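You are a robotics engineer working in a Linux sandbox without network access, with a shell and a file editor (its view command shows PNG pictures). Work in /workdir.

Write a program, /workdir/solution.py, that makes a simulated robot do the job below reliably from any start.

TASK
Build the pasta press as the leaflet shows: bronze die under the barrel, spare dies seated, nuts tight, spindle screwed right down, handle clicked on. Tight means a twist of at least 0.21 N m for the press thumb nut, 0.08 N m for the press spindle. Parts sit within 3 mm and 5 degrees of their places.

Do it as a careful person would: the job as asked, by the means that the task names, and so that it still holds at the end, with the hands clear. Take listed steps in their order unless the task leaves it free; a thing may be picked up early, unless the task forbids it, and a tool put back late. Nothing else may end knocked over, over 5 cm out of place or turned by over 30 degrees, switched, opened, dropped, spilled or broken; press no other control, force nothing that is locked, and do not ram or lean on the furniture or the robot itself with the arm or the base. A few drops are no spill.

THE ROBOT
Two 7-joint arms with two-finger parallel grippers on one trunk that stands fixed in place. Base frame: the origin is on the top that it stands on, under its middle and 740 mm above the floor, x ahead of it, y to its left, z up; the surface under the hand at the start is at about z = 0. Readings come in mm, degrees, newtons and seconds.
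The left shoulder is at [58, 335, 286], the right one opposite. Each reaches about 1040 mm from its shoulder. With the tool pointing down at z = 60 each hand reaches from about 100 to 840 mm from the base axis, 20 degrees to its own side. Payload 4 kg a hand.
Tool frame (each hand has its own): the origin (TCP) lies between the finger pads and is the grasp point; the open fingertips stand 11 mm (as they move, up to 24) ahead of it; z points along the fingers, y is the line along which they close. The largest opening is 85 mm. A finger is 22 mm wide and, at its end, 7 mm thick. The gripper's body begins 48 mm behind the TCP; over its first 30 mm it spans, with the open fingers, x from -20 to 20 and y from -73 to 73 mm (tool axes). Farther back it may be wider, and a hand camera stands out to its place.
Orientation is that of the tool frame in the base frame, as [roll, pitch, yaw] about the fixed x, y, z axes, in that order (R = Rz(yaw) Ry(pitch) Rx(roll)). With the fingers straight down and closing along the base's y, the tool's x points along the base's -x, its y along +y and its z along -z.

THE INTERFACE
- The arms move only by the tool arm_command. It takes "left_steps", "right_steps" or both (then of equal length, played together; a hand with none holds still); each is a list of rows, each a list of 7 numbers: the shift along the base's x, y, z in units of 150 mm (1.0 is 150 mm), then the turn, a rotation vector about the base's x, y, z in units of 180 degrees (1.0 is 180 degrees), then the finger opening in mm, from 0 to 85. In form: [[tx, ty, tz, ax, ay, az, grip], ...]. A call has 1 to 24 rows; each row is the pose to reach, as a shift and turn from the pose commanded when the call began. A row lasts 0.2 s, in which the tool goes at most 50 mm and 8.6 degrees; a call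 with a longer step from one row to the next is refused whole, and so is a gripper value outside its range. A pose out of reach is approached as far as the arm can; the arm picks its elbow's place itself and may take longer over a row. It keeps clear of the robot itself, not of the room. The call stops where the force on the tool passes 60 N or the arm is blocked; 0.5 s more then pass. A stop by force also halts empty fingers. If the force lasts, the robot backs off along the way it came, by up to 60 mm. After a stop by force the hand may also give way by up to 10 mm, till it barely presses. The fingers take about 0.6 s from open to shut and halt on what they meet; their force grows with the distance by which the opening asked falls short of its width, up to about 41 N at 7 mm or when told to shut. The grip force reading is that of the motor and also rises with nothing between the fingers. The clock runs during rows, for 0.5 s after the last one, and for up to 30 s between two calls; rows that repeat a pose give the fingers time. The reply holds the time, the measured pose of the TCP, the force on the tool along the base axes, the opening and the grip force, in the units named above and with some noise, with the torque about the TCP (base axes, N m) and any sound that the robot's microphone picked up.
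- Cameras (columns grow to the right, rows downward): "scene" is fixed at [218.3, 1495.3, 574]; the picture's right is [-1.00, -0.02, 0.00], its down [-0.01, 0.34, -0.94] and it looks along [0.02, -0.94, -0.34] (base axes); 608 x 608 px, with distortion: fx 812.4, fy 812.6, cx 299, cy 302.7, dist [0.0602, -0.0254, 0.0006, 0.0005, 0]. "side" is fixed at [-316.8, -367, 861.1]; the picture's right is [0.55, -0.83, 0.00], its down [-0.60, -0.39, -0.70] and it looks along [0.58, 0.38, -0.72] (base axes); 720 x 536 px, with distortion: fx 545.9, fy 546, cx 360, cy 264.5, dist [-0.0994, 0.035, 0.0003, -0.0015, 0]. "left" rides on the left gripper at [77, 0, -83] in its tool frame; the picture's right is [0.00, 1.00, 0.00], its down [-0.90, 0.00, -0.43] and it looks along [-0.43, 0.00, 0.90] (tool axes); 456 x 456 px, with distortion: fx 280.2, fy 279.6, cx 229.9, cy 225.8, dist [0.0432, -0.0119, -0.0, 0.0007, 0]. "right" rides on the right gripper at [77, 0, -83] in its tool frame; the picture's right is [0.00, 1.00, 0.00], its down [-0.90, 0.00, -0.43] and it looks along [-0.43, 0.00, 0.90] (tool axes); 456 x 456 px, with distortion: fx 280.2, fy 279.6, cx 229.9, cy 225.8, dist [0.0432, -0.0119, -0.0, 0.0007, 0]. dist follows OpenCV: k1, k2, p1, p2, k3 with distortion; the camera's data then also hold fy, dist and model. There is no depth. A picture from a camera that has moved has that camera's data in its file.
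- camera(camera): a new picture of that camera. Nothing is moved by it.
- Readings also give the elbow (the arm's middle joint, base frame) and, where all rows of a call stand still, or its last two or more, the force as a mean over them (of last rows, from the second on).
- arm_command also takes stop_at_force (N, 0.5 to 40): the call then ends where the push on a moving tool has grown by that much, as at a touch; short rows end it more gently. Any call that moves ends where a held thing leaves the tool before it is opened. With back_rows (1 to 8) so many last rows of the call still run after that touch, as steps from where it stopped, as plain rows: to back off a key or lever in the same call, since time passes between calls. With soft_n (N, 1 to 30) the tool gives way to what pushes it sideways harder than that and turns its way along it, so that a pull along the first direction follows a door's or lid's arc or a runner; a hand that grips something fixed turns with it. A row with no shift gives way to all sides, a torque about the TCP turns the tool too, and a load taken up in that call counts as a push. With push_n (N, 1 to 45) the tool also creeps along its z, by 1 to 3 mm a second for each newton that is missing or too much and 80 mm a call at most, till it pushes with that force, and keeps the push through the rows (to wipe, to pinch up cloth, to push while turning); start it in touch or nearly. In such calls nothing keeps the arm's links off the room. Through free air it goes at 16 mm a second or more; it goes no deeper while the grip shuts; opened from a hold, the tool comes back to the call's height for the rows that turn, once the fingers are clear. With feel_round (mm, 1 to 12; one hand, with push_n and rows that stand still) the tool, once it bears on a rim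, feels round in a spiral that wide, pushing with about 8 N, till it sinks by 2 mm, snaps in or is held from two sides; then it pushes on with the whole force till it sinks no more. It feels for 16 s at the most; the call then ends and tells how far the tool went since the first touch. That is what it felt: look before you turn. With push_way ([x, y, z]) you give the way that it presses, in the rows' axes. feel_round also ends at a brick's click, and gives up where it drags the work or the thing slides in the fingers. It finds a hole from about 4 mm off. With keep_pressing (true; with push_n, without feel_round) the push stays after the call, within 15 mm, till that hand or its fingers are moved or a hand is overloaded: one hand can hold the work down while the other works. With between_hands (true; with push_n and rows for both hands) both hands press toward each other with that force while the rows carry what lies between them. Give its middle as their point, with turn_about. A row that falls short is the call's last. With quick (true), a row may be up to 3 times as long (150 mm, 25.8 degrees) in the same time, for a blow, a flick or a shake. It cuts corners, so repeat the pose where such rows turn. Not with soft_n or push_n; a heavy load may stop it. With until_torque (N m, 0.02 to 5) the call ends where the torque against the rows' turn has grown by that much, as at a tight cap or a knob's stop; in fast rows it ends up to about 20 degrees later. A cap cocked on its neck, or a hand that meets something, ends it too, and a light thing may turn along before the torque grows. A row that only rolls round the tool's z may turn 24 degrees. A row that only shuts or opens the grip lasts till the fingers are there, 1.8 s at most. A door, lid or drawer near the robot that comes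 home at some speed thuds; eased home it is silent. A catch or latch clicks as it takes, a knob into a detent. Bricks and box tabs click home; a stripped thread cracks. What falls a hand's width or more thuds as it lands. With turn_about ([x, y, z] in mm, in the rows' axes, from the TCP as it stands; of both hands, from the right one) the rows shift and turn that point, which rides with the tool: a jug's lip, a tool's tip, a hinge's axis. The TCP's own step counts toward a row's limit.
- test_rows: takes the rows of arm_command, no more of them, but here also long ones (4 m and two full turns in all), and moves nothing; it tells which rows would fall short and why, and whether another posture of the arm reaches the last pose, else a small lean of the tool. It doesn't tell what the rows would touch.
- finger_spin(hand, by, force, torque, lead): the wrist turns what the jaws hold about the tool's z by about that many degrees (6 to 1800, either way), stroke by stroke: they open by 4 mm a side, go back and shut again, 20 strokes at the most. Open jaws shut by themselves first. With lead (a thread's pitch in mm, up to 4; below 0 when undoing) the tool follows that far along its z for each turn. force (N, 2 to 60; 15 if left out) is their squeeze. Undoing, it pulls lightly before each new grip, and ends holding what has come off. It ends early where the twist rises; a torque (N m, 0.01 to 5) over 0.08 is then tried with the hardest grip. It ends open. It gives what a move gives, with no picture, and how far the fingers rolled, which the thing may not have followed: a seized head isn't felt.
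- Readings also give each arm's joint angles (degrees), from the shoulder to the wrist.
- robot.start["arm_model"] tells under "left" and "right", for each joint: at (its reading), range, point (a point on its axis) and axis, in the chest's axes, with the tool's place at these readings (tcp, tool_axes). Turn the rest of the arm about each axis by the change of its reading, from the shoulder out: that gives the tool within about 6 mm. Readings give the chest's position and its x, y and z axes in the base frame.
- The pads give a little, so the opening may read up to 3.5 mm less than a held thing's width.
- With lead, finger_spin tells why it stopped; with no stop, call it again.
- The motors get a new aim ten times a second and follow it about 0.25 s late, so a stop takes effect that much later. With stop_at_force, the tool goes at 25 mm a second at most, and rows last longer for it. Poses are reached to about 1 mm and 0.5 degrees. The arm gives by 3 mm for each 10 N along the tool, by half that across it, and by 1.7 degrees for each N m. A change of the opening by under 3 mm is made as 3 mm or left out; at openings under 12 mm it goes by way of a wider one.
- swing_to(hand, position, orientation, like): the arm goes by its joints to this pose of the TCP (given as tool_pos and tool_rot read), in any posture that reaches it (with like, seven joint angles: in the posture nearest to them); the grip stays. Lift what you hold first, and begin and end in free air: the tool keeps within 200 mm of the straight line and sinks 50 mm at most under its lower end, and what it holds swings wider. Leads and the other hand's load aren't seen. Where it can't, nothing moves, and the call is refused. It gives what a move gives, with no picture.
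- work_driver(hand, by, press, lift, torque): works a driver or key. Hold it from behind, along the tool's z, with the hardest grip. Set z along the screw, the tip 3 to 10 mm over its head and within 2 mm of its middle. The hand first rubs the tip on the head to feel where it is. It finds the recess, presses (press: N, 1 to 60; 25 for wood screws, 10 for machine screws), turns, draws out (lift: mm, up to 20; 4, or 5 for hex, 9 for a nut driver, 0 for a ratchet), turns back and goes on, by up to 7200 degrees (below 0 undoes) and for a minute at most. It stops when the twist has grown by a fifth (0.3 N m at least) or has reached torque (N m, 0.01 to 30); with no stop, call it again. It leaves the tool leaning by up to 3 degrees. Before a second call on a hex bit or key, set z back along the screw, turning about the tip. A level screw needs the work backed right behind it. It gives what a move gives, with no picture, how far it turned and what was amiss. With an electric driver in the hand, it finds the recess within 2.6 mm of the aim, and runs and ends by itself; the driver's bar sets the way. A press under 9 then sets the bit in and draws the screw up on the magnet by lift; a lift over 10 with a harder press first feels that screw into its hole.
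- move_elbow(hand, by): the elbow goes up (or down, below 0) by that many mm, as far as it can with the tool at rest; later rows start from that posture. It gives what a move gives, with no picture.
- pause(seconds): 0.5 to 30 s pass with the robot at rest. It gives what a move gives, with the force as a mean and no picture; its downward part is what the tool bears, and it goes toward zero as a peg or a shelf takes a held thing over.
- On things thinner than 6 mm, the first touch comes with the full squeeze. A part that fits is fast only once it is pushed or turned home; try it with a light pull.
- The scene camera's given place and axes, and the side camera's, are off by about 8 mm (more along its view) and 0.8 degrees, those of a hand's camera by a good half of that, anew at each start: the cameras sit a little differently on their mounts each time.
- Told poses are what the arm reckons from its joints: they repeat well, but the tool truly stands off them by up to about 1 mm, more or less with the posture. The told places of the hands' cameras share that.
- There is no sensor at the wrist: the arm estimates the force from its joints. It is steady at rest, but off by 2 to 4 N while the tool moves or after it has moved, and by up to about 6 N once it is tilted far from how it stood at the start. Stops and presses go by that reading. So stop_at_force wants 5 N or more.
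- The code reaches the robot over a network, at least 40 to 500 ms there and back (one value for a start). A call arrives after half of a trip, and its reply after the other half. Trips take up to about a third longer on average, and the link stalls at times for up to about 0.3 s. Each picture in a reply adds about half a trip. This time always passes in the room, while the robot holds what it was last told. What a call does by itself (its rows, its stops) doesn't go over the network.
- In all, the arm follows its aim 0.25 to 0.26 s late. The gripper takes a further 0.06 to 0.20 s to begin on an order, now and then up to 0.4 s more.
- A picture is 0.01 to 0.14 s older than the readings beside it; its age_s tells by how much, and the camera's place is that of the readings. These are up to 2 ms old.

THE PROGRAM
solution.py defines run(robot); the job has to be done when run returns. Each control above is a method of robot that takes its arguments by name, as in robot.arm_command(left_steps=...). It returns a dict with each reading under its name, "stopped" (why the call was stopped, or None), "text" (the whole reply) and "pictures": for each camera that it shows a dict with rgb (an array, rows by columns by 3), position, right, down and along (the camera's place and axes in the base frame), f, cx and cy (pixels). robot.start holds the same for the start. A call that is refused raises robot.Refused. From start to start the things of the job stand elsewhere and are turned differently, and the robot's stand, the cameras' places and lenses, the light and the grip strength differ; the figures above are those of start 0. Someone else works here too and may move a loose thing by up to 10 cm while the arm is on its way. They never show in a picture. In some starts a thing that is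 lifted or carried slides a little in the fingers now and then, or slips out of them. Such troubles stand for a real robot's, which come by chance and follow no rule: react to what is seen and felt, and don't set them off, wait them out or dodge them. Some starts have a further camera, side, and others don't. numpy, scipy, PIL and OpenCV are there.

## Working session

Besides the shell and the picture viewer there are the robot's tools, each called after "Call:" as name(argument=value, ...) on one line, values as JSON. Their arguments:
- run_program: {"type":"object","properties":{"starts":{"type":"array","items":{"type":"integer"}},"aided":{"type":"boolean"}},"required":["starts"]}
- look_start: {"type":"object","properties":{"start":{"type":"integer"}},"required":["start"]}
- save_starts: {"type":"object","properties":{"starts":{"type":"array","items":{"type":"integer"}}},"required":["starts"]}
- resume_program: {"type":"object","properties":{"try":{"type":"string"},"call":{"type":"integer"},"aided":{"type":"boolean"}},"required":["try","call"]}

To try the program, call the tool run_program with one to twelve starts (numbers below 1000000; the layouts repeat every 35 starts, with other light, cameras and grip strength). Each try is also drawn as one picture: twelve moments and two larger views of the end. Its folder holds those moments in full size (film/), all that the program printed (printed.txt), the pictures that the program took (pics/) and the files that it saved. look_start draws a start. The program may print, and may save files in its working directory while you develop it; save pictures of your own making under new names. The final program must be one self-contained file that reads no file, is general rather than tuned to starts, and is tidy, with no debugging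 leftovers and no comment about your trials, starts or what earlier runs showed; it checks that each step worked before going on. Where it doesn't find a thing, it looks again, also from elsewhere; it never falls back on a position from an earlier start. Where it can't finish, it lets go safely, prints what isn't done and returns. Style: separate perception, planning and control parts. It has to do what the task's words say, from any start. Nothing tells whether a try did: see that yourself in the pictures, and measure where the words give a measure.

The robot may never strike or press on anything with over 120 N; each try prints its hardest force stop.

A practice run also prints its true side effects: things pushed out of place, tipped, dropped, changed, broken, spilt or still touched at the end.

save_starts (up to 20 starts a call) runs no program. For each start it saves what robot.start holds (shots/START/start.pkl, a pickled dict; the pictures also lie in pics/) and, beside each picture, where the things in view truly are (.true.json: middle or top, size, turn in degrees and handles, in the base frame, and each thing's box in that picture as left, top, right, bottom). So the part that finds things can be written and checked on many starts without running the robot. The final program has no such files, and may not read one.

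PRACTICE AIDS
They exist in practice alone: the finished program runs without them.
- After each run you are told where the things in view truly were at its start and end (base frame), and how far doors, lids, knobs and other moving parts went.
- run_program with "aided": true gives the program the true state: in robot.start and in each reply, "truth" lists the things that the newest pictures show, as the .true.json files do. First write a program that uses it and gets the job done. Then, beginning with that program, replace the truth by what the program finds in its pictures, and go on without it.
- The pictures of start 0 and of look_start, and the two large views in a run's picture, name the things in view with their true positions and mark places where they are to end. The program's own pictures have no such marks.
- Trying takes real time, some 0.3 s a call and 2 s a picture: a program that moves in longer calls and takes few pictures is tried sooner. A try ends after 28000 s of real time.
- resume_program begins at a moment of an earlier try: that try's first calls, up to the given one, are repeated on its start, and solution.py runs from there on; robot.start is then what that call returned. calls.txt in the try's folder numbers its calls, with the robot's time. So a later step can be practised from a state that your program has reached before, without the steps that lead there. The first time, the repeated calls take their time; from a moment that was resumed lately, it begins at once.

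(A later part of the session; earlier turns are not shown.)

```bash
cd /workdir && cat src/40_scene.py
```

```text
# ======================================================================================
# Perception: the table and what stands on it
# ======================================================================================

CELL = 2.0      # of the plans that are drawn from the pictures


def level_grid(xs, ys, z):
    return np.stack(np.meshgrid(xs, ys, [float(z)], indexing="ij"), axis=-1)[:, :, 0]


def table_edges(views):
    """Where the wooden top ends on the right and on the far side."""
    xs, ys = np.arange(150.0, 950.0, 5.0), np.arange(-1100.0, 400.0, 5.0)
    grid = level_grid(xs, ys, 0)
    seen, wood = np.zeros((2,) + grid.shape[:2])
    for view in views:
        pixels = view.project(grid)
        shown = view.colours(pixels, view.open_at(0)) > 0.9
        seen += shown
        wood += shown & (view.share("pale", pixels) < 0.5)
    near = xs < 700
    right = ys[wood[near].sum(axis=0) > np.maximum(0.5 * seen[near].sum(axis=0), 3)].min()
    inside = ys > right
    far = xs[wood[:, inside].sum(axis=1) > np.maximum(0.2 * seen[:, inside].sum(axis=1), 3)].max()
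    return right, far


class Face:
    """A level patch of one look that a part turns upward: a ring, or a bar along x."""

    def __init__(self, look, level, ring_=None, bar=None, backed=False):
        self.look, self.level, self.ring, self.bar, self.backed = look, level, ring_, bar, backed

    def kernel(self, yaw):
        """Weights that compare the patch with its surroundings in a plan."""
        size = int((max(self.ring or self.bar) * 1.3 + 12) / CELL)
        steps = np.arange(-size, size + 1) * CELL
        x, y, _ = np.moveaxis(carry(turn(-Z * yaw), level_grid(steps, steps, 0)), -1, 0)
        if self.ring:
            out = np.maximum(np.hypot(x, y) - self.ring[1],
                             self.ring[0] - np.hypot(x, y) if self.ring[0] else -99)
        else:
            out = np.maximum(np.abs(x) - self.bar[0], np.abs(y) - self.bar[1])
        inside = ramp(out, 0.5, -1.5) * (out > -14)
        around = ramp(out, 0.5, 2.5) * (out < 7) * (x < self.bar[0] if self.backed else 1)
        return (inside / inside.sum() - around / around.sum()).astype(np.float32)


class Rest:
    """One way in which a part can rest: its pose at the origin and the faces that it shows."""

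    def __init__(self, pose, *faces, turns=None, outline=None):
        self.pose, self.faces, self.outline = pose, faces, outline
        self.turns = turns or (180 if faces[0].bar else 1)

    def settle(self, part, views, known, reach=3):
        """Fit a part that rests in this way; returns how well its edges agree."""
        freedom = ON_LEVEL_TURNING if self.faces[0].bar else ON_LEVEL
        if self.outline:
            fit({part: freedom}, views, known, (2 * reach, reach), look=self.outline)
        if abs(self.pose[2, 2]) < 0.5:
            fit({part: freedom}, views, known, (1.5 * reach, reach))
        return agreement(fit({part: freedom}, views, known, (reach, 2, 1.5)))


def gap_to(part, others):
    return min(other.distance(part.points).min() for other in others)


def prop_up(part, views, known, quality):
    """Fit a part in every way, as it may lie on another; that is kept if it agrees much better."""
    level = part.pose
    if gap_to(part, known) < 15:
        fit({part: EVERY_WAY}, views, known, (6, 4, 3))
        propped = agreement(fit({part: EVERY_WAY}, views, known, (3, 2, 1.5)))
        if propped > quality + 0.08 and part.points[:, 2].min() > -2 and gap_to(part, known) < 4:
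            return propped
    part.pose = level
    return quality


def supported(part, known):
    """Whether a loose part rests on the table or on something known."""
    bottom, usual = (carry(pose, part.shape.hull)[:, 2].min() for pose in (part.pose, part.rest.pose))
    return abs(bottom - usual) < 2.5 or (bottom > -2 and gap_to(part, known) < 4)


def lying(kind, low_end, high_end):
    """The pose of a round part on its side, its ends' middles at these heights."""
    length = SHAPES[kind].high[2]
    rise = np.degrees(np.arcsin((high_end - low_end) / length))
    return shift(z=(low_end + high_end) / 2) @ turn(Y * (90 - rise)) @ shift(z=-length / 2)


def upended(kind):
    return shift(z=SHAPES[kind].high[2]) @ turn(X * 180)


def on_edge(kind, level, tilt=0.0):
    """The pose of a long part that is tipped on its side, with its z = `level` over the origin."""
    pose = turn(Y * tilt) @ turn(X * 90) @ shift(z=-level)
    return raised(pose, -carry(pose, SHAPES[kind].points)[:, 2].min())


STANDING = np.eye(4)
DIES = ("white die", "red die", "bronze die")
RESTS = {
    "leaflet": [Rest(shift(-5), Face("pale", 4, bar=(5, 210), backed=True))],
    "base": [Rest(STANDING, Face("green", SLAB - 2, bar=(102, 69)), turns=360)],
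    "die plate": [Rest(STANDING, Face("green", 12, bar=(88, 28)))],
    "bridge": [Rest(STANDING, Face("green", 12, bar=(88, 18)), Face("brass", 22, (8, 15)))],
    "dish": [Rest(STANDING, Face("pale", 16, bar=(53, 28)), outline="pale")],
    "handle": [Rest(STANDING, Face("brown", 25, bar=(76, 8)))],
    "red die": [Rest(STANDING, Face("red", 15, (0, 20)))],
    "long column": [Rest(pose, Face("brass", pose[2, 3] + 100, (4, 8.5))) for pose in (STANDING, shift(z=10))]
    + [Rest(lying("long column", 8, 8), Face("brass", 11, bar=(50, 7)))],
    "bronze die": [Rest(STANDING, Face("brass", 15, (0, 20)))],
    "piston": [Rest(STANDING, Face("white", 75, (0, 9)), Face("white", 15, (0, 18))),
               Rest(lying("piston", 19.9, 8.9), Face("white", 20, bar=(37, 9)), turns=360)],
    "barrel": [Rest(STANDING, Face("steel", 64, (18.5, 23.5))),
               Rest(lying("barrel", 27.5, 23), Face("steel", 42, bar=(32, 15)), turns=360)],
    "white die": [Rest(STANDING, Face("white", 15, (0, 20)))],
    "spindle": [Rest(lying("spindle", *ends), Face("steel", 18, bar=(48, 6.5)), turns=360)
                for ends in ((7, 17), (18, 13.5))]
    + [Rest(shift(z=4), Face("steel", 88, (0, 14)), Face("steel", 100, (0, 6)))],
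    "short column": [Rest(pose, Face("steel", pose[2, 3] + 62, (4.5, 10))) for pose in (STANDING, shift(z=10))]
    + [Rest(lying("short column", 10, 10), Face("steel", 16, bar=(31, 7)))],
    "nut": [Rest(STANDING, Face("black", 15, (0, 14)))],
}
# Further ways in which a part may rest after a fall.
OVERTURNED = {
    **{kind: [Rest(lying(kind, 20, 20), Face(RESTS[kind][0].faces[0].look, 33, bar=(9, 17)))] for kind in DIES},
    "die plate": [Rest(upended("die plate"), Face("green", 12, bar=(88, 28))),
                  Rest(on_edge("die plate", 6), Face("green", 50, bar=(88, 7)), turns=360)],
    "bridge": [Rest(upended("bridge"), Face("green", 22, bar=(88, 18))),
               Rest(on_edge("bridge", 6), Face("green", 32, bar=(88, 7)), turns=360)],
    "dish": [Rest(upended("dish"), Face("pale", 16, bar=(53, 28)), outline="pale"),
             Rest(on_edge("dish", 12), Face("pale", 48, bar=(53, 13)), turns=360, outline="pale")],
    "handle": [Rest(shift(z=0.5) @ upended("handle"), Face("brown", 14, bar=(76, 8)))]
    + [Rest(on_edge("handle", 21.5, tilt), Face("brown", 18, bar=(76, 8)), turns=360) for tilt in (-4, 4)],
    "barrel": [Rest(upended("barrel"), Face("steel", 64, (20, 27)))],
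    "nut": [Rest(upended("nut"), Face("black", 10, (0, 14))),
            Rest(lying("nut", 14, 14), Face("black", 22, bar=(8, 12)), turns=360)],
}
COUNTS = {"long column": 2, "short column": 2, "nut": 2}


def rests(kind):
    return RESTS[kind] + OVERTURNED.get(kind, [])


class Plan:
    """A stretch of the table seen from above, drawn from several views.

    Parts are sought that rest at the height of its `floor`, also overturned if they have `fallen`.
    """

    def __init__(self, views, xs, ys, floor=0.0, fallen=False):
        self.views, self.xs, self.ys = views, np.arange(*xs, CELL), np.arange(*ys, CELL)
        self.floor, self.fallen = floor, fallen

    def layer(self, look, level, known):
        """How much each cell has a look at that level, by the views that show it."""
        grid, total, count = level_grid(self.xs, self.ys, level), 0.0, 0.5
        for view in self.views:
            pixels = view.project(grid)
            shown = view.colours(pixels, view.open_at(level, known))
            total, count = total + shown * view.share(look, pixels), count + shown
        return total / count

    def places(self, kind, rest, known):
        """Parts that may rest in this way beside the known ones, the likeliest places first."""
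        layers = [self.layer(face.look, self.floor + face.level, known) for face in rest.faces]
        best, yaws = np.zeros((2,) + layers[0].shape)
        length = max(rest.faces[0].bar or (100,))
        for yaw in np.arange(0, min(rest.turns, 180), max(2.0, 360 / length)) - 90:
            score = np.mean([cv2.filter2D(layer, -1, face.kernel(yaw), borderType=cv2.BORDER_CONSTANT)
                             for layer, face in zip(layers, rest.faces)], axis=0)
            yaws[score > best] = yaw
            best = np.maximum(best, score)
        peaks = np.argwhere((best == ndimage.maximum_filter(best, 11)) & (best > 0.12))
        for i, j in sorted(peaks, key=lambda peak: -best[tuple(peak)]):
            for flip in range(0, rest.turns, 180):
                part = Part(kind, planar(self.xs[i], self.ys[j], self.floor, yaws[i, j] + flip) @ rest.pose)
                part.rest, part.score = rest, best[i, j]
                if not any(overlap(part, other, 3.5 + 5 * self.fallen) for other in known):
                    yield part

    def candidates(self, kind, known, count=3):
        """Parts of a kind, fitted to the views, the likeliest first."""
        found = []
        for rest in rests(kind) if self.fallen else RESTS[kind]:
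            for part in itertools.islice(self.places(kind, rest, known), count * max(1, rest.turns // 180)):
                views = [view for view in self.views if view.inside(view.project(part.middle), -20)]
                quality = rest.settle(part, views, known)
                if len(views) > 2 and (self.fallen or abs(rest.pose[2, 2]) < 0.5):
                    quality = prop_up(part, views, known, quality)
                part.score *= quality
                part.quality = quality  # dev
                found.append(part)
        return sorted(found, key=lambda part: -part.score)


def presence(part, views, others):
    """How much of a part's surface has its colour in the views; None if little of it is in view."""
    look = RESTS[part.kind][0].faces[0].look
    look = "grey" if look in ("white", "steel", "black", "pale") else look
    points, others = part.points, [other for other in others if other is not part]
    points = points + 1.5 * unit(part.middle - points)
    shares = [view.share(look, view.project(shown)) for view in views
              for shown in [points[view.shows(points, others)]] if len(shown) > 0.4 * len(points)]
    return float(np.concatenate(shares).mean()) if shares else None


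def evidence(part, views, others):
    """How much better than by chance a part's contour lies on edges; 0 if it floats or lacks its colour."""
    contours = fit({part: 0 * ON_LEVEL}, views, others, (1.5,))
    believable = supported(part, others) and (presence(part, views, others) or 0) > 0.2
    return np.sqrt(sum(map(len, contours))) * max(agreement(contours) - 0.2, 0) * believable


def polish(part, views, others):
    """Fit a loose part from poses round its own, also turned over, while that makes it agree better."""
    best, most = part.pose, evidence(part, views, others)
    for _ in range(3):
        start, least, middle = best, most, carry(best, part.shape.middle)
        turns = [Z * yaw for yaw in ((0, -10, 10) if part.rest.turns > 1 else (0,))] + list(180 * start[:3, :2].T)
        for part.pose in [turned_about(start, vector, middle) for vector in turns] + \
                [moved(start, length * way) for length in (4, 10) for way in (X, -X, Y, -Y)]:
            prop_up(part, views, others, part.rest.settle(part, views, others))
            found = evidence(part, views, others)
            if found > most:
                best, most = part.pose, found
        if most <= 1.1 * least:
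            break
    part.pose = best


def overlap(one, other, depth=3.5):
    if np.linalg.norm(one.middle - other.middle) > one.shape.radius + other.shape.radius or \
            "rack" in (one.kind, other.kind):
        return False
    return min(one.distance(other.points).min(), other.distance(one.points).min()) < -depth


def rack_under(columns, views, known):
    """The rack, if two long columns stand on its pegs."""
    near, far = sorted((column.pose[:3, 3] for column in columns), key=lambda foot: -foot[1])
    if min(near[2], far[2]) < 5 or abs(np.linalg.norm(far - near) - 55) > 8:
        return None
    rack = Part("rack", planar(*(near + far)[:2] / 2, 0, heading(far - near)))
    fit({rack: ON_LEVEL_TURNING * [0.1, 0.1, 0, 0, 0, 0.3]}, views, known, (4, 3, 2))
    return rack


def fit_press(press, views, others):
    """Fit the press from a rough pose; returns how well its edges agree."""
    fit({press: ON_LEVEL_TURNING}, views, others, (14, 8), look="green")
    return agreement(fit({press: ON_LEVEL_TURNING}, views, others, (5, 3, 2, 1.5)))


NUDGE = np.array([0.1, 0.1, 0, 0, 0, 0.04])     # tempers a fit where little change is likely
GREEN_KINDS = ("base", "die plate", "bridge")
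OTHER_KINDS = ("dish", "handle", "red die", "long column", "bronze die", "piston", "barrel",
               "white die", "spindle", "short column", "nut")
LOOSE_KINDS = GREEN_KINDS[1:] + OTHER_KINDS
FLOORS = (0.0, 14.0)    # the table, and the tops of the flat things on it
LIKELY = 0.07       # the least score of a part that is believed


class Scene:
    """What is known of the room."""

    def __init__(self):
        self.right_wall = self.far_wall = None
        self.parts = []
        self.mistaken = []      # kinds and places that a closer look did not bear out
        self.unknown = []       # bodies that stand for what has not been seen yet

    @property
    def bodies(self):
        return self.parts + self.unknown

    def all(self, kind):
        return [part for part in self.parts if part.kind == kind]

    def one(self, kind):
        return next(iter(self.all(kind)), None)

    def loose(self, kind):
        return [part for part in self.all(kind) if not part.fitted]

    def fitted(self, step):
        return next((part for part in self.parts if part.step is step), None)

    def lacks(self, kinds):
        return [kind for kind in kinds if len(self.all(kind)) < COUNTS.get(kind, 1)]

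    def find_walls(self, views):
        right, self.far_wall = table_edges(views)
        self.right_wall = right - WINDOW_FRAME

    @property
    def extent(self):
        return (-60, self.far_wall - 15), (self.right_wall + 35, self.right_wall + 1215)

    def table(self, views):
        return Plan(views, *self.extent)

    def find_large(self, views):
        """The leaflet and the green parts, which show even to cameras that are not calibrated."""
        plan = self.table(views)
        for kind in self.lacks(("leaflet",) + GREEN_KINDS):
            part = next(plan.places(kind, RESTS[kind][0], self.parts), None)
            if part and part.score > 0.25:
                self.parts.append(part)

    def calibrate(self, views):
        """Correct the cameras' mounts by the green parts, which they saw from several sides."""
        mounts = list({view.mount: None for view in views})
        green = {part: ON_LEVEL_TURNING for part in self.parts if part.kind in GREEN_KINDS}
        fit(green, views, self.parts, (16, 12, 8, 5), mounts, "green")
        fit(green, views, self.parts, (5, 4, 3), mounts)
        base, poses = self.one("base"), {}
        for flip in (0, 180):
            base.pose = base.pose @ turn(Z * flip)
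            quality = agreement(fit({base: ON_LEVEL_TURNING}, views, self.parts, (2,)))
            poses[quality] = base.pose
        base.pose = poses[max(poses)]
        quality = agreement(fit(green, views, self.parts, (4, 3, 2, 2, 1.5, 1.5), mounts))
        fit({part: ON_LEVEL_TURNING for part in self.all("leaflet")}, views, self.parts, (8, 5, 3))
        return quality

    def adopt(self, candidates, least, depth=3.5):
        """Believe in the first of the candidates that are lacking, score enough and have room."""
        for part in candidates:
            if part.score > least and self.lacks([part.kind]) and \
                    not any(overlap(part, other, depth) for other in self.parts):
                self.parts.append(part)

    def find_small(self, plan):
        for kind in self.lacks(LOOSE_KINDS):
            self.adopt(plan.candidates(kind, self.parts, 2 + COUNTS.get(kind, 1)), LIKELY)
            if kind == "long column" and len(self.all(kind)) == 2 and not self.one("rack"):
                self.parts += filter(None, [rack_under(self.all(kind), plan.views, self.parts)])

    def fallen(self, kind, views, xs, ys, count):
        """Parts that may have fallen within a stretch of the table, the likeliest first."""
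        parts = [part for floor in FLOORS
                 for part in Plan(views, xs, ys, floor, True).candidates(kind, self.parts, count)
                 if supported(part, self.parts) and (presence(part, views, self.parts) or 0) > 0.2]
        for part in parts:
            for other, middle in self.mistaken:
                part.score *= 0.3 if other == kind and np.linalg.norm(part.middle - middle) < 40 else 1
        return sorted(parts, key=lambda part: -part.score)

    def find_anew(self, part, views):
        """Decide by close views how a part rests; whether it is there."""
        self.parts.remove(part)
        middle = part.middle
        options = [part] + self.fallen(part.kind, views, *(middle[:2, None] + [-150, 150]), 2)[:2]
        for option in options:
            polish(option, views, self.parts)
        best = max(options, key=lambda option: evidence(option, views, self.parts))
        print("    anew", [(rests(p.kind).index(p.rest), round(float(p.points[:, 2].min())), round(float(evidence(p, views, self.parts)), 1)) for p in options], best.middle.round(), DEV.error(best))  # dev
        there = evidence(best, views, self.parts) > 2.9
        if there:
            self.parts.append(best)
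        else:
            self.mistaken.append((part.kind, middle))
        return there

    def confirm(self, part, views):
        """Follow a loose part; whether it is still there, or None if the views don't show it."""
        if presence(part, views, self.parts) is None:
            return None
        before = part.pose
        quality = part.rest.settle(part, views, self.parts, 5)
        share = presence(part, views, self.parts) or 0.0
        if len(views) == 1 or quality < 0.35: print("    confirm", part.kind, round(quality, 2), round(share, 2), np.round(part.pose[:3, 3] - before[:3, 3], 1), DEV.error(part))  # dev
        return quality > 0.25 and share > 0.08

    def find_in_place(self, step, views):
        """Look for a part that was lost on its way to its place: it may have dropped there."""
        part = Part(step.kind, raised(self.one("base").pose @ step.place, step.proud))
        if self.follow_fitted(part, views) > 0.35 and (presence(part, views, self.parts) or 0) > 0.15:
            part.rest = RESTS[step.kind][0]
            part.step = step if step.entry > 12 else None
            self.parts.append(part)

    def forget_missing(self, views):
        """Follow the press, and forget the loose parts that are no longer where they were."""
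        if self.follow_press(views) is False:
            self.find_press(views)
        for kind in LOOSE_KINDS:
            for part in self.loose(kind):
                known, share = part.pose, presence(part, views, self.parts)
                if self.confirm(part, views) is False:
                    part.pose = known
                    if share < 0.65:
                        self.parts.remove(part)

    def find_lacking(self, views, least, step):
        """Seek the parts that are lacking; returns those that seem to lie loose."""
        before = list(self.parts)
        if self.lacks([step.kind]) and not self.fitted(step):
            self.find_in_place(step, views)
        for kind in self.lacks(LOOSE_KINDS):
            self.adopt(self.fallen(kind, views, *self.extent, 3), least, 8.0)
        print("    found", [(p.kind, p.middle.round(), round(float(p.score), 2), DEV.error(p)) for p in self.parts if p not in before and not p.fitted], "lacks", self.lacks(LOOSE_KINDS))  # dev
        return [part for part in self.parts if part not in before and not part.fitted]

    @property
    def press(self):
        """The base and all that is fitted to it."""
        return self.all("base") + [part for part in self.parts if part.fitted]

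    def move_press(self, pose):
        change = pose @ inverse(self.one("base").pose)
        print("    press", np.round(pose[:2, 3] - self.one("base").pose[:2, 3], 1), round(yaw_of(change), 2), end=" ")  # dev
        for part in self.press:
            part.pose = change @ part.pose
        print(DEV.error(self.one("base")))  # dev

    def follow_press(self, views):
        """Follow the press, which may have slid; whether it is there, or None if it is hidden."""
        press, others = merged(self.press), [part for part in self.parts if part not in self.press]
        known = press.pose
        contours = fit({press: ON_LEVEL_TURNING * NUDGE}, views, others, (5, 3, 2, 1.5))
        quality, pose = agreement(contours), press.pose
        print("    q", round(quality, 2), sum(map(len, contours)), end="")  # dev
        if sum(map(len, contours)) < 40:
            print()  # dev
            return None
        if quality < 0.45:
            press.pose = known
            wider = fit_press(press, views, others)
            print(" wider", round(wider, 2), end="")  # dev
            if wider > quality + 0.1:
                quality, pose = wider, press.pose
        if quality > 0.25:
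            self.move_press(pose)
        return quality > 0.25

    def find_press(self, views):
        """Find the press after it has been moved."""
        press, others = merged(self.press), [part for part in self.parts if part not in self.press]
        fixed = [part for part in others if part.kind not in LOOSE_KINDS]
        poses = {}
        for base in itertools.islice(self.table(views).places("base", RESTS["base"][0], fixed), 6):
            press.pose = base.pose
            quality = fit_press(press, views, others)
            poses[quality] = press.pose
        if poses and max(poses) > 0.4:
            self.move_press(poses[max(poses)])

    def follow_fitted(self, part, views):
        """Follow a part within the play that it has in its place; returns how well its edges agree."""
        before = part.pose  # dev
        freedom = ON_LEVEL_TURNING if part.kind in BARS else ON_LEVEL
        contours = fit({part: freedom * NUDGE * 2}, views, self.parts, (4, 3, 2, 1.5))
        print("    fitted", part.kind, round(agreement(contours), 2), sum(map(len, contours)), np.round(part.pose[:2, 3] - before[:2, 3], 1), round(yaw_of(part.pose @ inverse(before)), 2), DEV.error(part), presence(part, views, self.parts))  # dev
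        return agreement(contours)


class Hold:
    """How a part sits between the fingers (`pose`, in the tool's frame), by the hand's camera.

    The first view is taken while the part still rests, so it shows how a free fit errs.
    """

    def __init__(self, part, tool, view, others):
        self.part = part
        closing = tool[:3, 1]
        level = np.array([[*unit(np.cross(closing, Z)), 0, 0, 0], [*closing / 2, 0, 0, 0], [0, 0, 0, *Z / 2]])
        before = part.pose  # dev
        fit({part: level}, [view], others, (5, 3, 2, 2))
        self.pose = inverse(tool) @ part.pose
        self.quality, seen = self.fit_from(self.pose, tool, view, others)
        self.error = inverse(self.pose) @ seen
        print("    hold", round(self.quality, 2), np.round((part.pose[:3, 3] - before[:3, 3]) @ tool[:3, :3], 1), "bias", np.round(seen[:3, 3] - self.pose[:3, 3], 1), np.round(turn_of(seen @ inverse(self.pose)), 1), DEV.error(part))  # dev

    def fit_from(self, pose, tool, view, others):
        body = Body(self.part.shape, tool @ pose)
        along, closing, ahead = tool[:3, :3].T
        rows = np.array([[*along * 1.5, 0, 0, 0], [*closing / 2, 0, 0, 0], [*ahead * 1.5, 0, 0, 0],
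                         [0, 0, 0, *closing * 2], [0, 0, 0, *body.pose[:3, 2] / 2]])
        others = [other for other in others if other is not self.part]
        for reaches in ((8, 5, 3), (3, 2, 2)):
            contours = fit({body: rows}, [view], others, reaches)
        return agreement(contours), inverse(tool) @ body.pose

    def follow(self, tool, view, others):
        """Follow the part, which may have slid or tipped; whether it can be made out."""
        expected = self.pose @ self.error
        quality, seen = self.fit_from(expected, tool, view, others)
        print("    held", round(quality, 2), end="")  # dev
        if quality < 0.8 * self.quality:
            for down, along, tip in itertools.product(range(-24, 25, 6), (0, -6, 6), (0, -8, 8)):
                start = shift(along) @ turn(Y * tip) @ expected @ shift(z=down)
                other = self.fit_from(start, tool, view, others)
                if other[0] - distance(other[1], expected) / 400 > quality + 0.03:
                    quality, seen = other
            print(" search", round(quality, 2), end="")  # dev
        print(" of", round(self.quality, 2), np.round(seen[:3, 3] - expected[:3, 3], 1), np.round(turn_of(seen @ inverse(expected)), 1), end=" ")  # dev
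        if quality < 0.55 * self.quality:
            return False
        if not alike(seen, expected, 1.2, 1.8):
            print("SLID", end=" ")  # dev
            self.pose = seen @ inverse(self.error)
        self.part.pose = tool @ self.pose
        print(DEV.error(self.part))  # dev
        return True
```

```bash
cd /workdir && cat src/65_crew.py src/70_scout.py src/80_builder.py src/90_run.py
```

```text
class Crew:
    """Both arms, and their ways through the scene.  One works while the other rests."""

    def __init__(self, robot, scene):
        self.link, self.scene = Link(robot), scene
        self.arms = self.left, self.right = Arm(self.link, "left"), Arm(self.link, "right")
        self.working = set(self.arms)

    def other(self, arm):
        return self.left if arm is self.right else self.right

    def view(self, arm, picture):
        robot = [Body(hand(arm.gap).fingers, arm.pose), TRUNK]
        return View(picture, arm.mount, robot + arm.bodies()[:2] + self.other(arm).bodies())

    def look(self, arm):
        self.link.call("pause", seconds=0.5)
        view = self.view(arm, self.link.call("camera", camera=arm.name)["pictures"][arm.name])
        if arm.part:
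            arm.part.pose = arm.pose @ arm.hold.pose
        DEV.snap(self, arm, view)  # dev
        return view

    def obstacles(self, arm, without=(), other_joints=None):
        robot = [body.points for body in (TRUNK, *self.other(arm).bodies(other_joints))]
        return Obstacles(self.scene, np.concatenate(robot), arm.bodies()[0].points, (*without, arm.part))

    def router(self, arm):
        load = (arm.part.shape, arm.hold.pose) if arm.part else None
        return Router(arm.kinematics, self.obstacles(arm), arm.gap, load)

    def engage(self, arm):
        if self.other(arm) in self.working and not self.other(arm).hold:
            self.rest(self.other(arm))
        self.working.add(arm)

    def swing(self, arm, router, posture, goal):
        """Swing to a posture; where the arm refuses a route, try another."""
        for attempt in range(4):
            way = next(itertools.islice(router.routes(arm.joints, posture), attempt, None), None)
            if not way:
                break
            if all(arm.swing(joints) for joints in way[:-1]) and arm.swing(posture, goal):
                return True
        return False

    def reacher(self, arm, part):
        return Reacher(arm.kinematics, self.obstacles(arm, [part], self.other(arm).home), part.kind)

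    def hover(self, arm, reach):
        self.engage(arm)
        if not self.swing(arm, self.router(arm), reach.posture, reach.top):
            raise Trouble(f"the {arm.name} arm finds no way")
        arm.reach = reach
        if reach.top is not reach.hover and arm.move(reach.hover, step=15)["stopped"]:
            raise Trouble(f"the {arm.name} hand was stopped")

    def withdraw(self, arm):
        """Go straight back to where the hand's reach began."""
        if arm.reach:
            back = arm.reach.back * (arm.reach.back @ (arm.reach.top - arm.aim)[:3, 3])
            stopped = arm.move(moved(arm.aim, back), step=12)["stopped"]
            if stopped:
                raise Trouble(f"the {arm.name} hand was stopped on its way back: {stopped}")
            arm.reach = None

    def travel(self, arm, goals, room):
        """Swing to the first of the tool poses that has room and a clear way, if there is one."""
        router = self.router(arm)
        return any(self.swing(arm, router, posture, goals[index])
                   for index, posture in itertools.islice(router.stances(goals, room), 4))

    def rest(self, arm):
        """Tuck an arm in beside its own foot, as far outward as the room allows."""
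        side = 1 if arm is self.left else -1
        shoulder, hanging = shift(*arm.kinematics.shoulder[:2]), tool_pose(-355 * Z, 0)
        poses = [shoulder @ planar(0, 0, 685, side * angle) @ shift(out) @ turn(-Y * lift) @ hanging
                 for lift in (arm.lift, 0) for out in (230, 300) for angle in range(60, -21, -10)]
        if not self.travel(arm, poses, room=20.0):
            raise Trouble(f"the {arm.name} arm finds no way to its rest")
        arm.home = arm.joints
        self.working.discard(arm)

    def make_room(self, parts):
        """Lift the resting hands that hang near parts; whether there were any."""
        def near(arm, part):
            return np.linalg.norm(arm.kinematics.forward(arm.home)[0][0, :2, 3] - part.middle[:2]) < 250

        arms = [arm for arm in self.arms if not arm.lift and any(near(arm, part) for part in parts)]
        for arm in arms:
            arm.lift = 75.0
            self.rest(arm)
        return bool(arms)


# ======================================================================================
# Control: looking round
# ======================================================================================

CEILING = Body(Shape([box((120, 760), (-800, 800), (234, 235))], spacing=25), np.eye(4))


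class Scout:
    """Takes the hand cameras where they are needed to keep the scene up to date."""

    def __init__(self, crew):
        self.crew, self.scene = crew, crew.scene

    def view(self, arm, target, away, yaw, spread=90):
        """A view of a point on the table from so far away, turned about that way, if one can be had."""
        options = sorted(itertools.product(np.linspace(-spread, spread, 7), (0, 12, -12, 24, -24, 36)),
                         key=lambda option: abs(option[0]) + 2 * abs(option[1]))
        inward = unit(np.array([400, arm.kinematics.shoulder[1] / 2]) - target)
        self.crew.engage(arm)
        poses = [viewpoint(arm.camera, (*target + step * inward, 0), away + back, yaw + more, lean)
                 for step, back in ((0, 0), (0, 60), (90, 0), (0, 130)) for more, lean in options]
        return [self.crew.look(arm)] if self.crew.travel(arm, poses, room=20.0) else []

    def sweep(self, yaw=0):
        """Views that cover the whole table."""
        views = []
        for arm, lanes in ((self.crew.left, (1040, 770)), (self.crew.right, (500, 230))):
            for x, lane in ((490, 0), (190, 0), (190, 1), (490, 1)):
                views += self.view(arm, np.array([x, self.scene.right_wall + lanes[lane]]), 420, yaw)
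        return views

    def circle(self, arm, target, yaws, away=380):
        out = heading(target[:2] - arm.kinematics.shoulder[:2])
        return [view for yaw in yaws for view in self.view(arm, target[:2], away, out + yaw, spread=20)]

    def survey(self):
        """Find the walls and all parts, and calibrate the cameras on the way."""
        crew, scene = self.crew, self.scene
        views = [crew.view(arm, crew.link.robot.start["pictures"][arm.name]) for arm in crew.arms]
        scene.unknown = [CEILING]
        scene.find_walls(views)
        for yaw in (0, 90, -90):
            views += self.sweep(yaw)
            scene.find_walls(views)
            scene.find_large(views)
            if not scene.lacks(("leaflet", "base")):
                break
        if not scene.one("base"):
            raise Trouble("the base of the press is not to be seen")
        for arm in (crew.right, crew.left):
            views += self.circle(arm, scene.one("base").middle, (-135, -45, 45, 135))
        quality = scene.calibrate(views)
        scene.find_small(scene.table(views))
        print("survey", round(quality, 2), scene.lacks(LOOSE_KINDS))  # dev
        if scene.lacks(LOOSE_KINDS):
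            scene.find_small(scene.table(views + self.sweep(90)))
            print("survey again", scene.lacks(LOOSE_KINDS))  # dev
        scene.unknown = []
        crew.rest(crew.left)

    def inspect(self, part):
        """Look at a part from close by and from several sides; False if it isn't there."""
        views = []
        for arm in sorted(self.crew.arms, key=lambda arm: arm not in self.crew.working):
            if len(views) < 3:
                views += self.circle(arm, part.middle, (-110, 0, 110, 180), away=230)
        return len(views) < 2 or self.scene.find_anew(part, views)

    def update(self, views, least, step):
        self.scene.forget_missing(views)
        for _ in range(3):
            if all([self.inspect(part) for part in self.scene.find_lacking(views, least, step)]):
                break

    def look_again(self, arm, spot, step):
        """Look round a spot where something has changed, and over the whole table if need be."""
        self.scene.unknown = []
        views = self.circle(arm, spot, (-70, 0, 70))
        self.update(views, 2 * LIKELY, step)
        for yaw in (0, 90):
            if self.scene.lacks([step.kind]):
                views += self.sweep(yaw)
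                self.update(views, LIKELY, step)


# ======================================================================================
# Control: building the press
# ======================================================================================

def descent(total, *marks, pace=5.0):
    """Depths for the rows of a way down; they are short around the marks."""
    depths = [0.0]
    while len(depths) < 2 or depths[-1] < total - 1e-6:
        near = min([abs(mark - depths[-1] - 1.5) for mark in marks] + [99])
        depths.append(min(total, depths[-1] + np.clip((near - 3) / 2, 1, pace)))
    return depths[1:]


class Carrier:
    """Takes parts from the table and puts them on the press."""

    def __init__(self, crew):
        self.crew, self.scene = crew, crew.scene

    def plan(self, kind, grips, onward):
        """The best arm, loose part, grip and reach to take a part from which `onward` has a reach."""
        best = None
        for arm, part in itertools.product(self.crew.arms, self.scene.loose(kind)):
            reacher = self.crew.reacher(arm, part)
            for grip in sorted(grips, key=lambda grip: grip.cost):
                bonus = (arm in self.crew.working) * 1.5 - grip.cost
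                if best and best[0] > 34 + bonus:
                    break
                pick = reacher.to_part(grip, part.pose)
                place = pick and onward(reacher, grip, part)
                if place and (not best or pick.merit + place.merit + bonus > best[0]):
                    best = pick.merit + place.merit + bonus, arm, part, grip, pick
        if best: print("  plan", best[1].name, round(best[0], 1), "cost", round(best[3].cost, 1), np.round(best[4].posture))  # dev
        return best and best[1:]

    def to_place(self, step):
        return lambda reacher, grip, _: reacher.to_place(grip, step, self.scene.one("base"))

    def to_other_hand(self, reacher, grip, part):
        """If the other hand can take a part over from a grip, the reach that would put it back."""
        return counter_grips(part.kind, inverse(grip.pose), grip.width) and reacher.to_part(grip, part.pose)

    def to_free_spot(self, reacher, grip, part, above=0.0):
        spots = free_spots(self.scene, part, reacher.kinematics.shoulder)
        return next(filter(None, (reacher.to_part(grip, raised(spot, above)) for spot in spots)), None)

    def come_over(self, arm, part, grip, reach):
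        """Bring the hand over a loose part; returns the tool's pose at it, by a last look."""
        arm.grasp = grip
        arm.grip(grip.opening)
        self.crew.hover(arm, reach)
        expected = part.pose
        view = self.crew.look(arm)
        if not self.scene.confirm(part, [view]):
            DEV.draw(view, [part])  # dev
            self.scene.parts.remove(part)
            raise Trouble(f"the {part.kind} is not where it was")
        DEV.draw(view, [part])  # dev
        tool = part.pose @ inverse(expected) @ reach.tool
        arm.move(raised(tool, PICK_RISE))
        return tool

    def pick(self, arm, part, grip, reach):
        arm.source = reach, part.pose
        tool = self.come_over(arm, part, grip, reach)
        if arm.lower(descent(PICK_RISE - 8)):
            raise Trouble(f"the hand met something over the {part.kind}")
        arm.settle(raised(tool, 6))
        if arm.lower(descent(6, 6)):
            raise Trouble(f"the hand met something beside the {part.kind}")
        arm.grip(0)
        if not arm.holding:
            print("    gap", arm.gap)  # dev
            raise Trouble(f"the fingers missed the {part.kind}")
        view = self.crew.look(arm)
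        offset = (inverse(arm.pose) @ tool)[:3, 3] * [1, 0, 1]
        part.pose = arm.pose @ shift(*offset) @ inverse(grip.pose)
        arm.hold = Hold(part, arm.pose, view, self.scene.parts)
        DEV.draw(view, [part])  # dev
        self.crew.withdraw(arm)

    def release(self, arm):
        arm.hold = None
        arm.grip(arm.grasp.opening)

    def put_down(self, arm):
        """Stand the held part on a free spot of the table, or else put it back where it was."""
        part, grip, spare = arm.part, arm.grasp.holding(arm.hold.pose), 5.0
        reach = self.to_free_spot(self.crew.reacher(arm, part), grip, part, spare)
        if not (reach or arm.source):
            raise Trouble(f"there is no free spot for the {part.kind}")
        self.crew.hover(arm, reach or arm.source[0])
        depth = PICK_RISE + (spare if reach else 0)
        arm.lower(descent(depth + OVERTRAVEL, depth))
        if reach and arm.pose[2, 3] > reach.tool[2, 3] + spare:
            self.scene.unknown.append(Body(part.shape, reach.tool @ arm.hold.pose))
            raise Trouble(f"the {part.kind} met something on its way down to the table")
        if reach:
            part.pose, part.rest = raised(reach.tool @ arm.hold.pose, -spare), laid_rest(part.kind)
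        else:
            part.pose = arm.source[1]
        self.release(arm)
        self.crew.withdraw(arm)

    def let_go(self, arm):
        """Lower the held part straight down till it meets something, and leave it there."""
        height = max(Body(arm.part.shape, arm.pose @ arm.hold.pose).points[:, 2].min(), 0)
        arm.reach = Reach(raised(arm.aim, -1), arm.aim, arm.joints)
        arm.lower(descent(height + OVERTRAVEL, height))
        self.release(arm)
        self.crew.withdraw(arm)

    def look_at_hold(self, arm):
        view = self.crew.look(arm)
        if not arm.hold.follow(arm.pose, view, self.scene.parts):
            DEV.draw(view, [arm.part])  # dev
            raise Trouble(f"the {arm.part.kind} can't be made out between the fingers")
        return view

    def hand_over(self, giver):
        """Let the other hand take the held part, the right way up; returns that hand's arm."""
        crew, taker, hold = self.crew, self.crew.other(giver), giver.hold
        counters = counter_grips(hold.part.kind, hold.pose, giver.gap)
        poses = meeting_poses(crew.router(giver), crew.router(taker), [tool for _, tool in counters])
        if not (poses and crew.travel(giver, poses, room=MARGIN)):
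            raise Trouble(f"the hands can't meet with the {hold.part.kind}")
        self.look_at_hold(giver)
        for grip, tool in counter_grips(hold.part.kind, hold.pose, giver.gap):
            reach = crew.reacher(taker, hold.part).along_tool(giver.pose @ tool)
            if reach:
                break
        else:
            raise Trouble(f"the other hand can't get at the {hold.part.kind}")
        print("    meet", giver.pose[:3, 3].round(), giver.joints.round(), reach.posture.round())  # dev
        taker.grasp = grip
        taker.grip(grip.opening)
        crew.hover(taker, reach)
        taker.settle(moved(reach.tool, 35 * reach.back))
        crew.look(taker)  # dev
        met = taker.lower(descent(35, pace=3), reach.back)
        print("    taker", met, np.round((inverse(reach.tool) @ taker.pose)[:3, 3], 1))  # dev
        if met:
            raise Trouble(f"the other hand met something beside the {hold.part.kind}")
        taker.grip(0)
        if not taker.holding:
            raise Trouble(f"the other hand missed the {hold.part.kind}")
        hold.pose, taker.hold, taker.reach = inverse(taker.pose) @ hold.part.pose, hold, None
        taker.source = None
        giver.reach = Reach(giver.aim, giver.aim @ shift(z=-PICK_RISE), giver.joints)
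        self.release(giver)
        crew.withdraw(giver)
        crew.look(taker)  # dev
        return taker

    def draw_out(self, kind):
        """Draw a part out of a tight spot, with the fingertips on its top."""
        arms = sorted(self.crew.arms, key=lambda arm: arm not in self.crew.working)
        for part, arm in itertools.product(self.scene.loose(kind), arms):
            reacher, spots = self.crew.reacher(arm, part), free_spots(self.scene, part, arm.kinematics.shoulder)
            reach = spots and reacher.to_top(part)
            offset = reacher.way_out(part, reach, spots[0][:3, 3]) if reach else None
            if offset is not None:
                print("    draw", arm.name, offset.round())  # dev
                tool = self.come_over(arm, part, SHUT, reach)
                arm.lower(descent(PICK_RISE + tool[2, 3] - fingertip(0) - 4, PICK_RISE))
                arm.move(raised(arm.aim, -2))
                arm.move(moved(arm.aim, offset), step=4, stop_at_force=20)
                part.pose = moved(part.pose, offset)
                return self.crew.withdraw(arm)
        return None

    def fetch(self, step):
        """Take a part for a step, first shifting or turning it if it can't be taken there as it lies."""
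        kind = step.kind
        for _ in range(3):
            if plan := self.plan(kind, GRIPS[kind], self.to_place(step)):
                self.pick(*plan)
                return plan[0]
            if plan := self.plan(kind, GRIPS[kind] + SHIFTING_GRIPS[kind], self.to_free_spot):
                self.pick(*plan)
                self.put_down(plan[0])
            elif plan := self.plan(kind, TURNING_GRIPS[kind], self.to_other_hand):
                self.pick(*plan)
                self.put_down(self.hand_over(plan[0]))
            else:
                self.draw_out(kind)
                break
        raise Trouble(f"no hand could take the {kind} to its place")

    def hover(self, arm, step):
        """Hold the part over its place; returns the reach, and a view from there."""
        scene, part = self.scene, arm.part
        for _ in range(3):
            reach = self.crew.reacher(arm, part).to_place(arm.grasp, step, scene.one("base"))
            if not reach:
                raise Trouble(f"the {part.kind} can't be taken to its place")
            self.crew.hover(arm, reach)
            view = self.look_at_hold(arm)
            if alike(arm.hold.pose, inverse(arm.grasp.pose), 6, 4):
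                return reach, view
            DEV.draw(view, [part])  # dev
            arm.grasp = arm.grasp.holding(arm.hold.pose)
            self.crew.withdraw(arm)
        raise Trouble(f"the {part.kind} keeps sliding in the fingers")

    def approach(self, arm, step):
        """Bring the held part just over its entry; returns its place."""
        scene, base = self.scene, self.scene.one("base")
        reach, view = self.hover(arm, step)
        twin = inverse(raised(base.pose @ step.place, step.slide)) @ reach.tool @ inverse(arm.grasp.pose)
        if scene.follow_press([view]) is False:
            DEV.draw(view, scene.press + [arm.part])  # dev
            raise Trouble("the press is not where it was")
        place = base.pose @ step.place @ twin
        if step.mate != "base":
            mate = scene.one(step.mate)
            scene.follow_fitted(mate, [view])
            place[:2, 3] = mate.pose[:2, 3]
        DEV.draw(view, scene.press + [arm.part])  # dev
        arm.settle(raised(place @ inverse(arm.hold.pose), step.entry + 4))
        return place

    def insert(self, arm, step, tool):
        """Lower the held part, feeling round where it bears; whether it got to where it belongs."""
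        goal, last = tool[2, 3] + step.slide + step.proud, np.inf
        while True:
            above = arm.pose[2, 3] - goal
            entry = arm.pose[2, 3] - tool[2, 3] - step.entry
            met = arm.lower(descent(above + OVERTRAVEL * (step.slide == 0), entry, above))
            above = arm.pose[2, 3] - goal
            print("    insert", met, "above", round(above, 1), np.round(arm.pose[:2, 3] - tool[:2, 3], 1), arm.reading("ft_force"))  # dev
            if above < 2.2:
                return met or step.slide > 0
            if above > last - 1.0:
                return above < min(5, (step.entry - step.proud) / 2)
            last = above
            arm.push(10, rows=2, feel_round=4)
            print("    feel", round(arm.pose[2, 3] - goal, 1), np.round(arm.pose[:2, 3] - tool[:2, 3], 1))  # dev

    def place(self, arm, step):
        scene, part = self.scene, arm.part
        for _ in range(2):
            place = self.approach(arm, step)
            if self.insert(arm, step, place @ inverse(arm.hold.pose)):
                break
            self.crew.look(arm)  # dev
            self.crew.withdraw(arm)
        else:
            raise Trouble(f"the {step.kind} doesn't go in")
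        self.release(arm)
        part.pose, part.step = raised(place, step.proud), step
        arm.move(raised(arm.aim, min(55, arm.reach.top[2, 3] - arm.aim[2, 3])), step=15)
        view = self.crew.look(arm)
        scene.follow_press([view])
        scene.follow_fitted(part, [view])
        DEV.draw(view, scene.press)  # dev
        self.crew.withdraw(arm)
        share = presence(part, [view], scene.parts)
        if share is not None and share < 0.08:
            scene.parts.remove(part)
            raise Trouble(f"the {step.kind} is not seen in its place")


STROKES = (170, 120, 80, 50)
FEELER = 16.0       # the opening at which the fingertips bear on a part's top beside its pin or rod


class Fastener:
    """Screws or pushes home the parts that stand proud of their places."""

    def __init__(self, crew):
        self.crew, self.scene = crew, crew.scene

    def hover(self, part, grip, strokes):
        """Bring a hand over a part; returns its arm, the stroke, and the tool's pose at home."""
        crew, base = self.crew, self.scene.one("base")
        for stroke in strokes:
            reaches = {arm: crew.reacher(arm, part).to_place(grip, part.step, base, stroke)
                       for arm in crew.arms}
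            able = [arm for arm in crew.arms if reaches[arm]]
            if able:
                break
        else:
            raise Trouble(f"no hand has room to fasten the {part.kind}")
        arm = max(able, key=lambda arm: reaches[arm].merit + 3 * (arm in crew.working))
        print("  fasten", arm.name, stroke, round(reaches[arm].merit, 1), np.round(reaches[arm].posture))  # dev
        arm.grasp = grip
        arm.grip(max(grip.opening, 50))
        crew.hover(arm, reaches[arm])
        view = crew.look(arm)
        if self.scene.follow_press([view]) is False:
            raise Trouble("the press is not where it was")
        self.scene.follow_fitted(part, [view])
        DEV.draw(view, self.scene.press)  # dev
        arm.grip(grip.opening)
        tool = reaches[arm].tool.copy()
        tool[:2, 3] = part.pose[:2, 3]
        return arm, stroke, tool

    def feel(self, arm, part, tool, opening):
        """Set the fingertips on a part's top; returns how far it stands above its place."""
        place = (self.scene.one("base").pose @ part.step.place)[2, 3]
        level = place + part.step.fastening.top + fingertip(opening)
        above = part.step.proud + 5
        arm.move(raised(arm.aim, level + above - arm.aim[2, 3]), step=15)
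        arm.grip(opening)
        arm.settle(raised(tool, level + above - tool[2, 3]), within=0.6)
        if not arm.lower(descent(above + OVERTRAVEL, above - part.pose[2, 3] + place, pace=2)):
            raise Trouble(f"the {part.kind} is not felt in its place")
        height = arm.pose[2, 3] - level
        print("    feel top", round(height, 1))  # dev
        part.pose = raised(part.pose, place + height - part.pose[2, 3])
        return height

    def run_down(self, arm, tool, height, stroke, fastening):
        """Screw stroke by stroke; whether the torque was reached."""
        rolled = 0.0
        for _ in range(int((height / fastening.pitch + 1.5) * 360 / stroke) + 1):
            arm.roll(-rolled)
            arm.settle(raised(tool, max(height, 0)), within=0.8)
            rolled, tight = arm.spin(stroke, fastening)
            height -= fastening.pitch * rolled / 360
            rolled = wrap(yaw_of(tool) - yaw_of(arm.pose) - 90) + 90
            if tight:
                print("    tight at", round(height, 1), "t", self.crew.link.readings["time_s"])  # dev
                break
        arm.roll(-rolled)
        return tight

    def screw(self, part):
        grip, fastening = GRIPS[part.kind][0], part.step.fastening
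        arm, stroke, tool = self.hover(part, grip, STROKES)
        height = self.feel(arm, part, tool, FEELER)
        for _ in range(3):
            arm.move(raised(arm.aim, 4))
            arm.grip(grip.opening)
            if arm.lower(descent(arm.aim[2, 3] - tool[2, 3] - max(height, 0))):
                raise Trouble(f"the hand met something beside the {part.kind}")
            tight = self.run_down(arm, tool, height, stroke, fastening)
            height = self.feel(arm, part, tool, FEELER)
            if tight and height < 1.5:
                return self.crew.withdraw(arm)
        raise Trouble(f"the {part.kind} doesn't go home")

    def click(self, part, snaps):
        """Push a part till more than so many snaps have been heard."""
        arm, _, tool = self.hover(part, SHUT, (0,))
        self.feel(arm, part, tool, 0)
        for force in (30, 45):
            if self.crew.link.snaps <= snaps:
                arm.push(force)
                print("    push", force, self.crew.link.snaps - snaps, np.round(arm.pose[:3, 3] - tool[:3, 3], 1), arm.reading("ft_force"))  # dev
        height = self.feel(arm, part, tool, 0)
        self.crew.withdraw(arm)
        if self.crew.link.snaps <= snaps or height > 2.0:
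            raise Trouble(f"the {part.kind} doesn't click on")


class Builder:
    """Works through the leaflet's steps, and sets things right where one goes wrong."""

    def __init__(self, robot):
        self.scene = Scene()
        self.crew = Crew(robot, self.scene)
        self.scout, self.carrier, self.fastener = Scout(self.crew), Carrier(self.crew), Fastener(self.crew)
        self.done = []

    def work(self, step, snaps):
        if not self.scene.fitted(step):
            self.carrier.place(self.carrier.fetch(step), step)
        if step.fastening and step.fastening.pitch:
            self.fastener.screw(self.scene.fitted(step))
        elif step.fastening:
            self.fastener.click(self.scene.fitted(step), snaps)

    def free_hand(self, arm):
        """Put down what a hand still holds, forget what it has lost, and take it up into the clear."""
        if arm.hold and arm.holding:
            self.crew.withdraw(arm)
            self.carrier.put_down(arm)
        elif arm.grasp:
            if arm.hold:
                self.scene.parts.remove(arm.part)
            self.carrier.release(arm)
            self.crew.withdraw(arm)

    def recover(self, step):
        """Free the hands after a trouble and look at what has become of the things round them."""
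        arms = sorted(self.crew.working, key=lambda arm: bool(arm.hold))
        spot = arms[-1].pose[:3, 3]
        print("   recover", arms[-1].name, spot, arms[-1].gap, "t", self.crew.link.readings["time_s"], "call", DEV.calls)  # dev
        for arm in arms:
            self.free_hand(arm)
        self.scout.look_again(arms[-1], spot, step)

    def persist(self, step):
        print("STEP", step.kind, self.crew.link.readings["time_s"], "call", DEV.calls)  # dev
        snaps, self.scene.mistaken = self.crew.link.snaps, []
        for attempt in range(10):
            try:
                if attempt:
                    self.recover(step)
                return self.work(step, snaps)
            except Trouble as trouble:
                print(f"{step.kind}: {trouble}")
        raise Trouble(f"the {step.kind} could not be fitted")

    def build(self):
        self.scout.survey()
        for step in STEPS:
            DEV.save(self, STEPS.index(step))  # dev
            self.persist(step)
            self.done.append(step)

    def put_away(self, arm):
        try:
            self.free_hand(arm)
        except Trouble:
            if arm.hold and arm.holding:
                self.carrier.let_go(arm)
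        self.crew.rest(arm)

    def finish(self):
        """Let go, take the hands clear, and tell what isn't done."""
        for arm in sorted(self.crew.working, key=lambda arm: bool(arm.hold)):
            try:
                if arm in self.crew.working:
                    self.put_away(arm)
            except Trouble as trouble:
                print(f"The {arm.name} hand is not put away: {trouble}")
        left = [step.kind for step in STEPS if step not in self.done]
        print("Not done: " + ", ".join(left) if left else "The pasta press is built.")


def run(robot):
    builder = Builder(robot)
    try:
        builder.build()
    except Exception as error:      # whatever stops the job, the hands still have to be freed
        print(f"Stopped: {error}")
    builder.finish()
```

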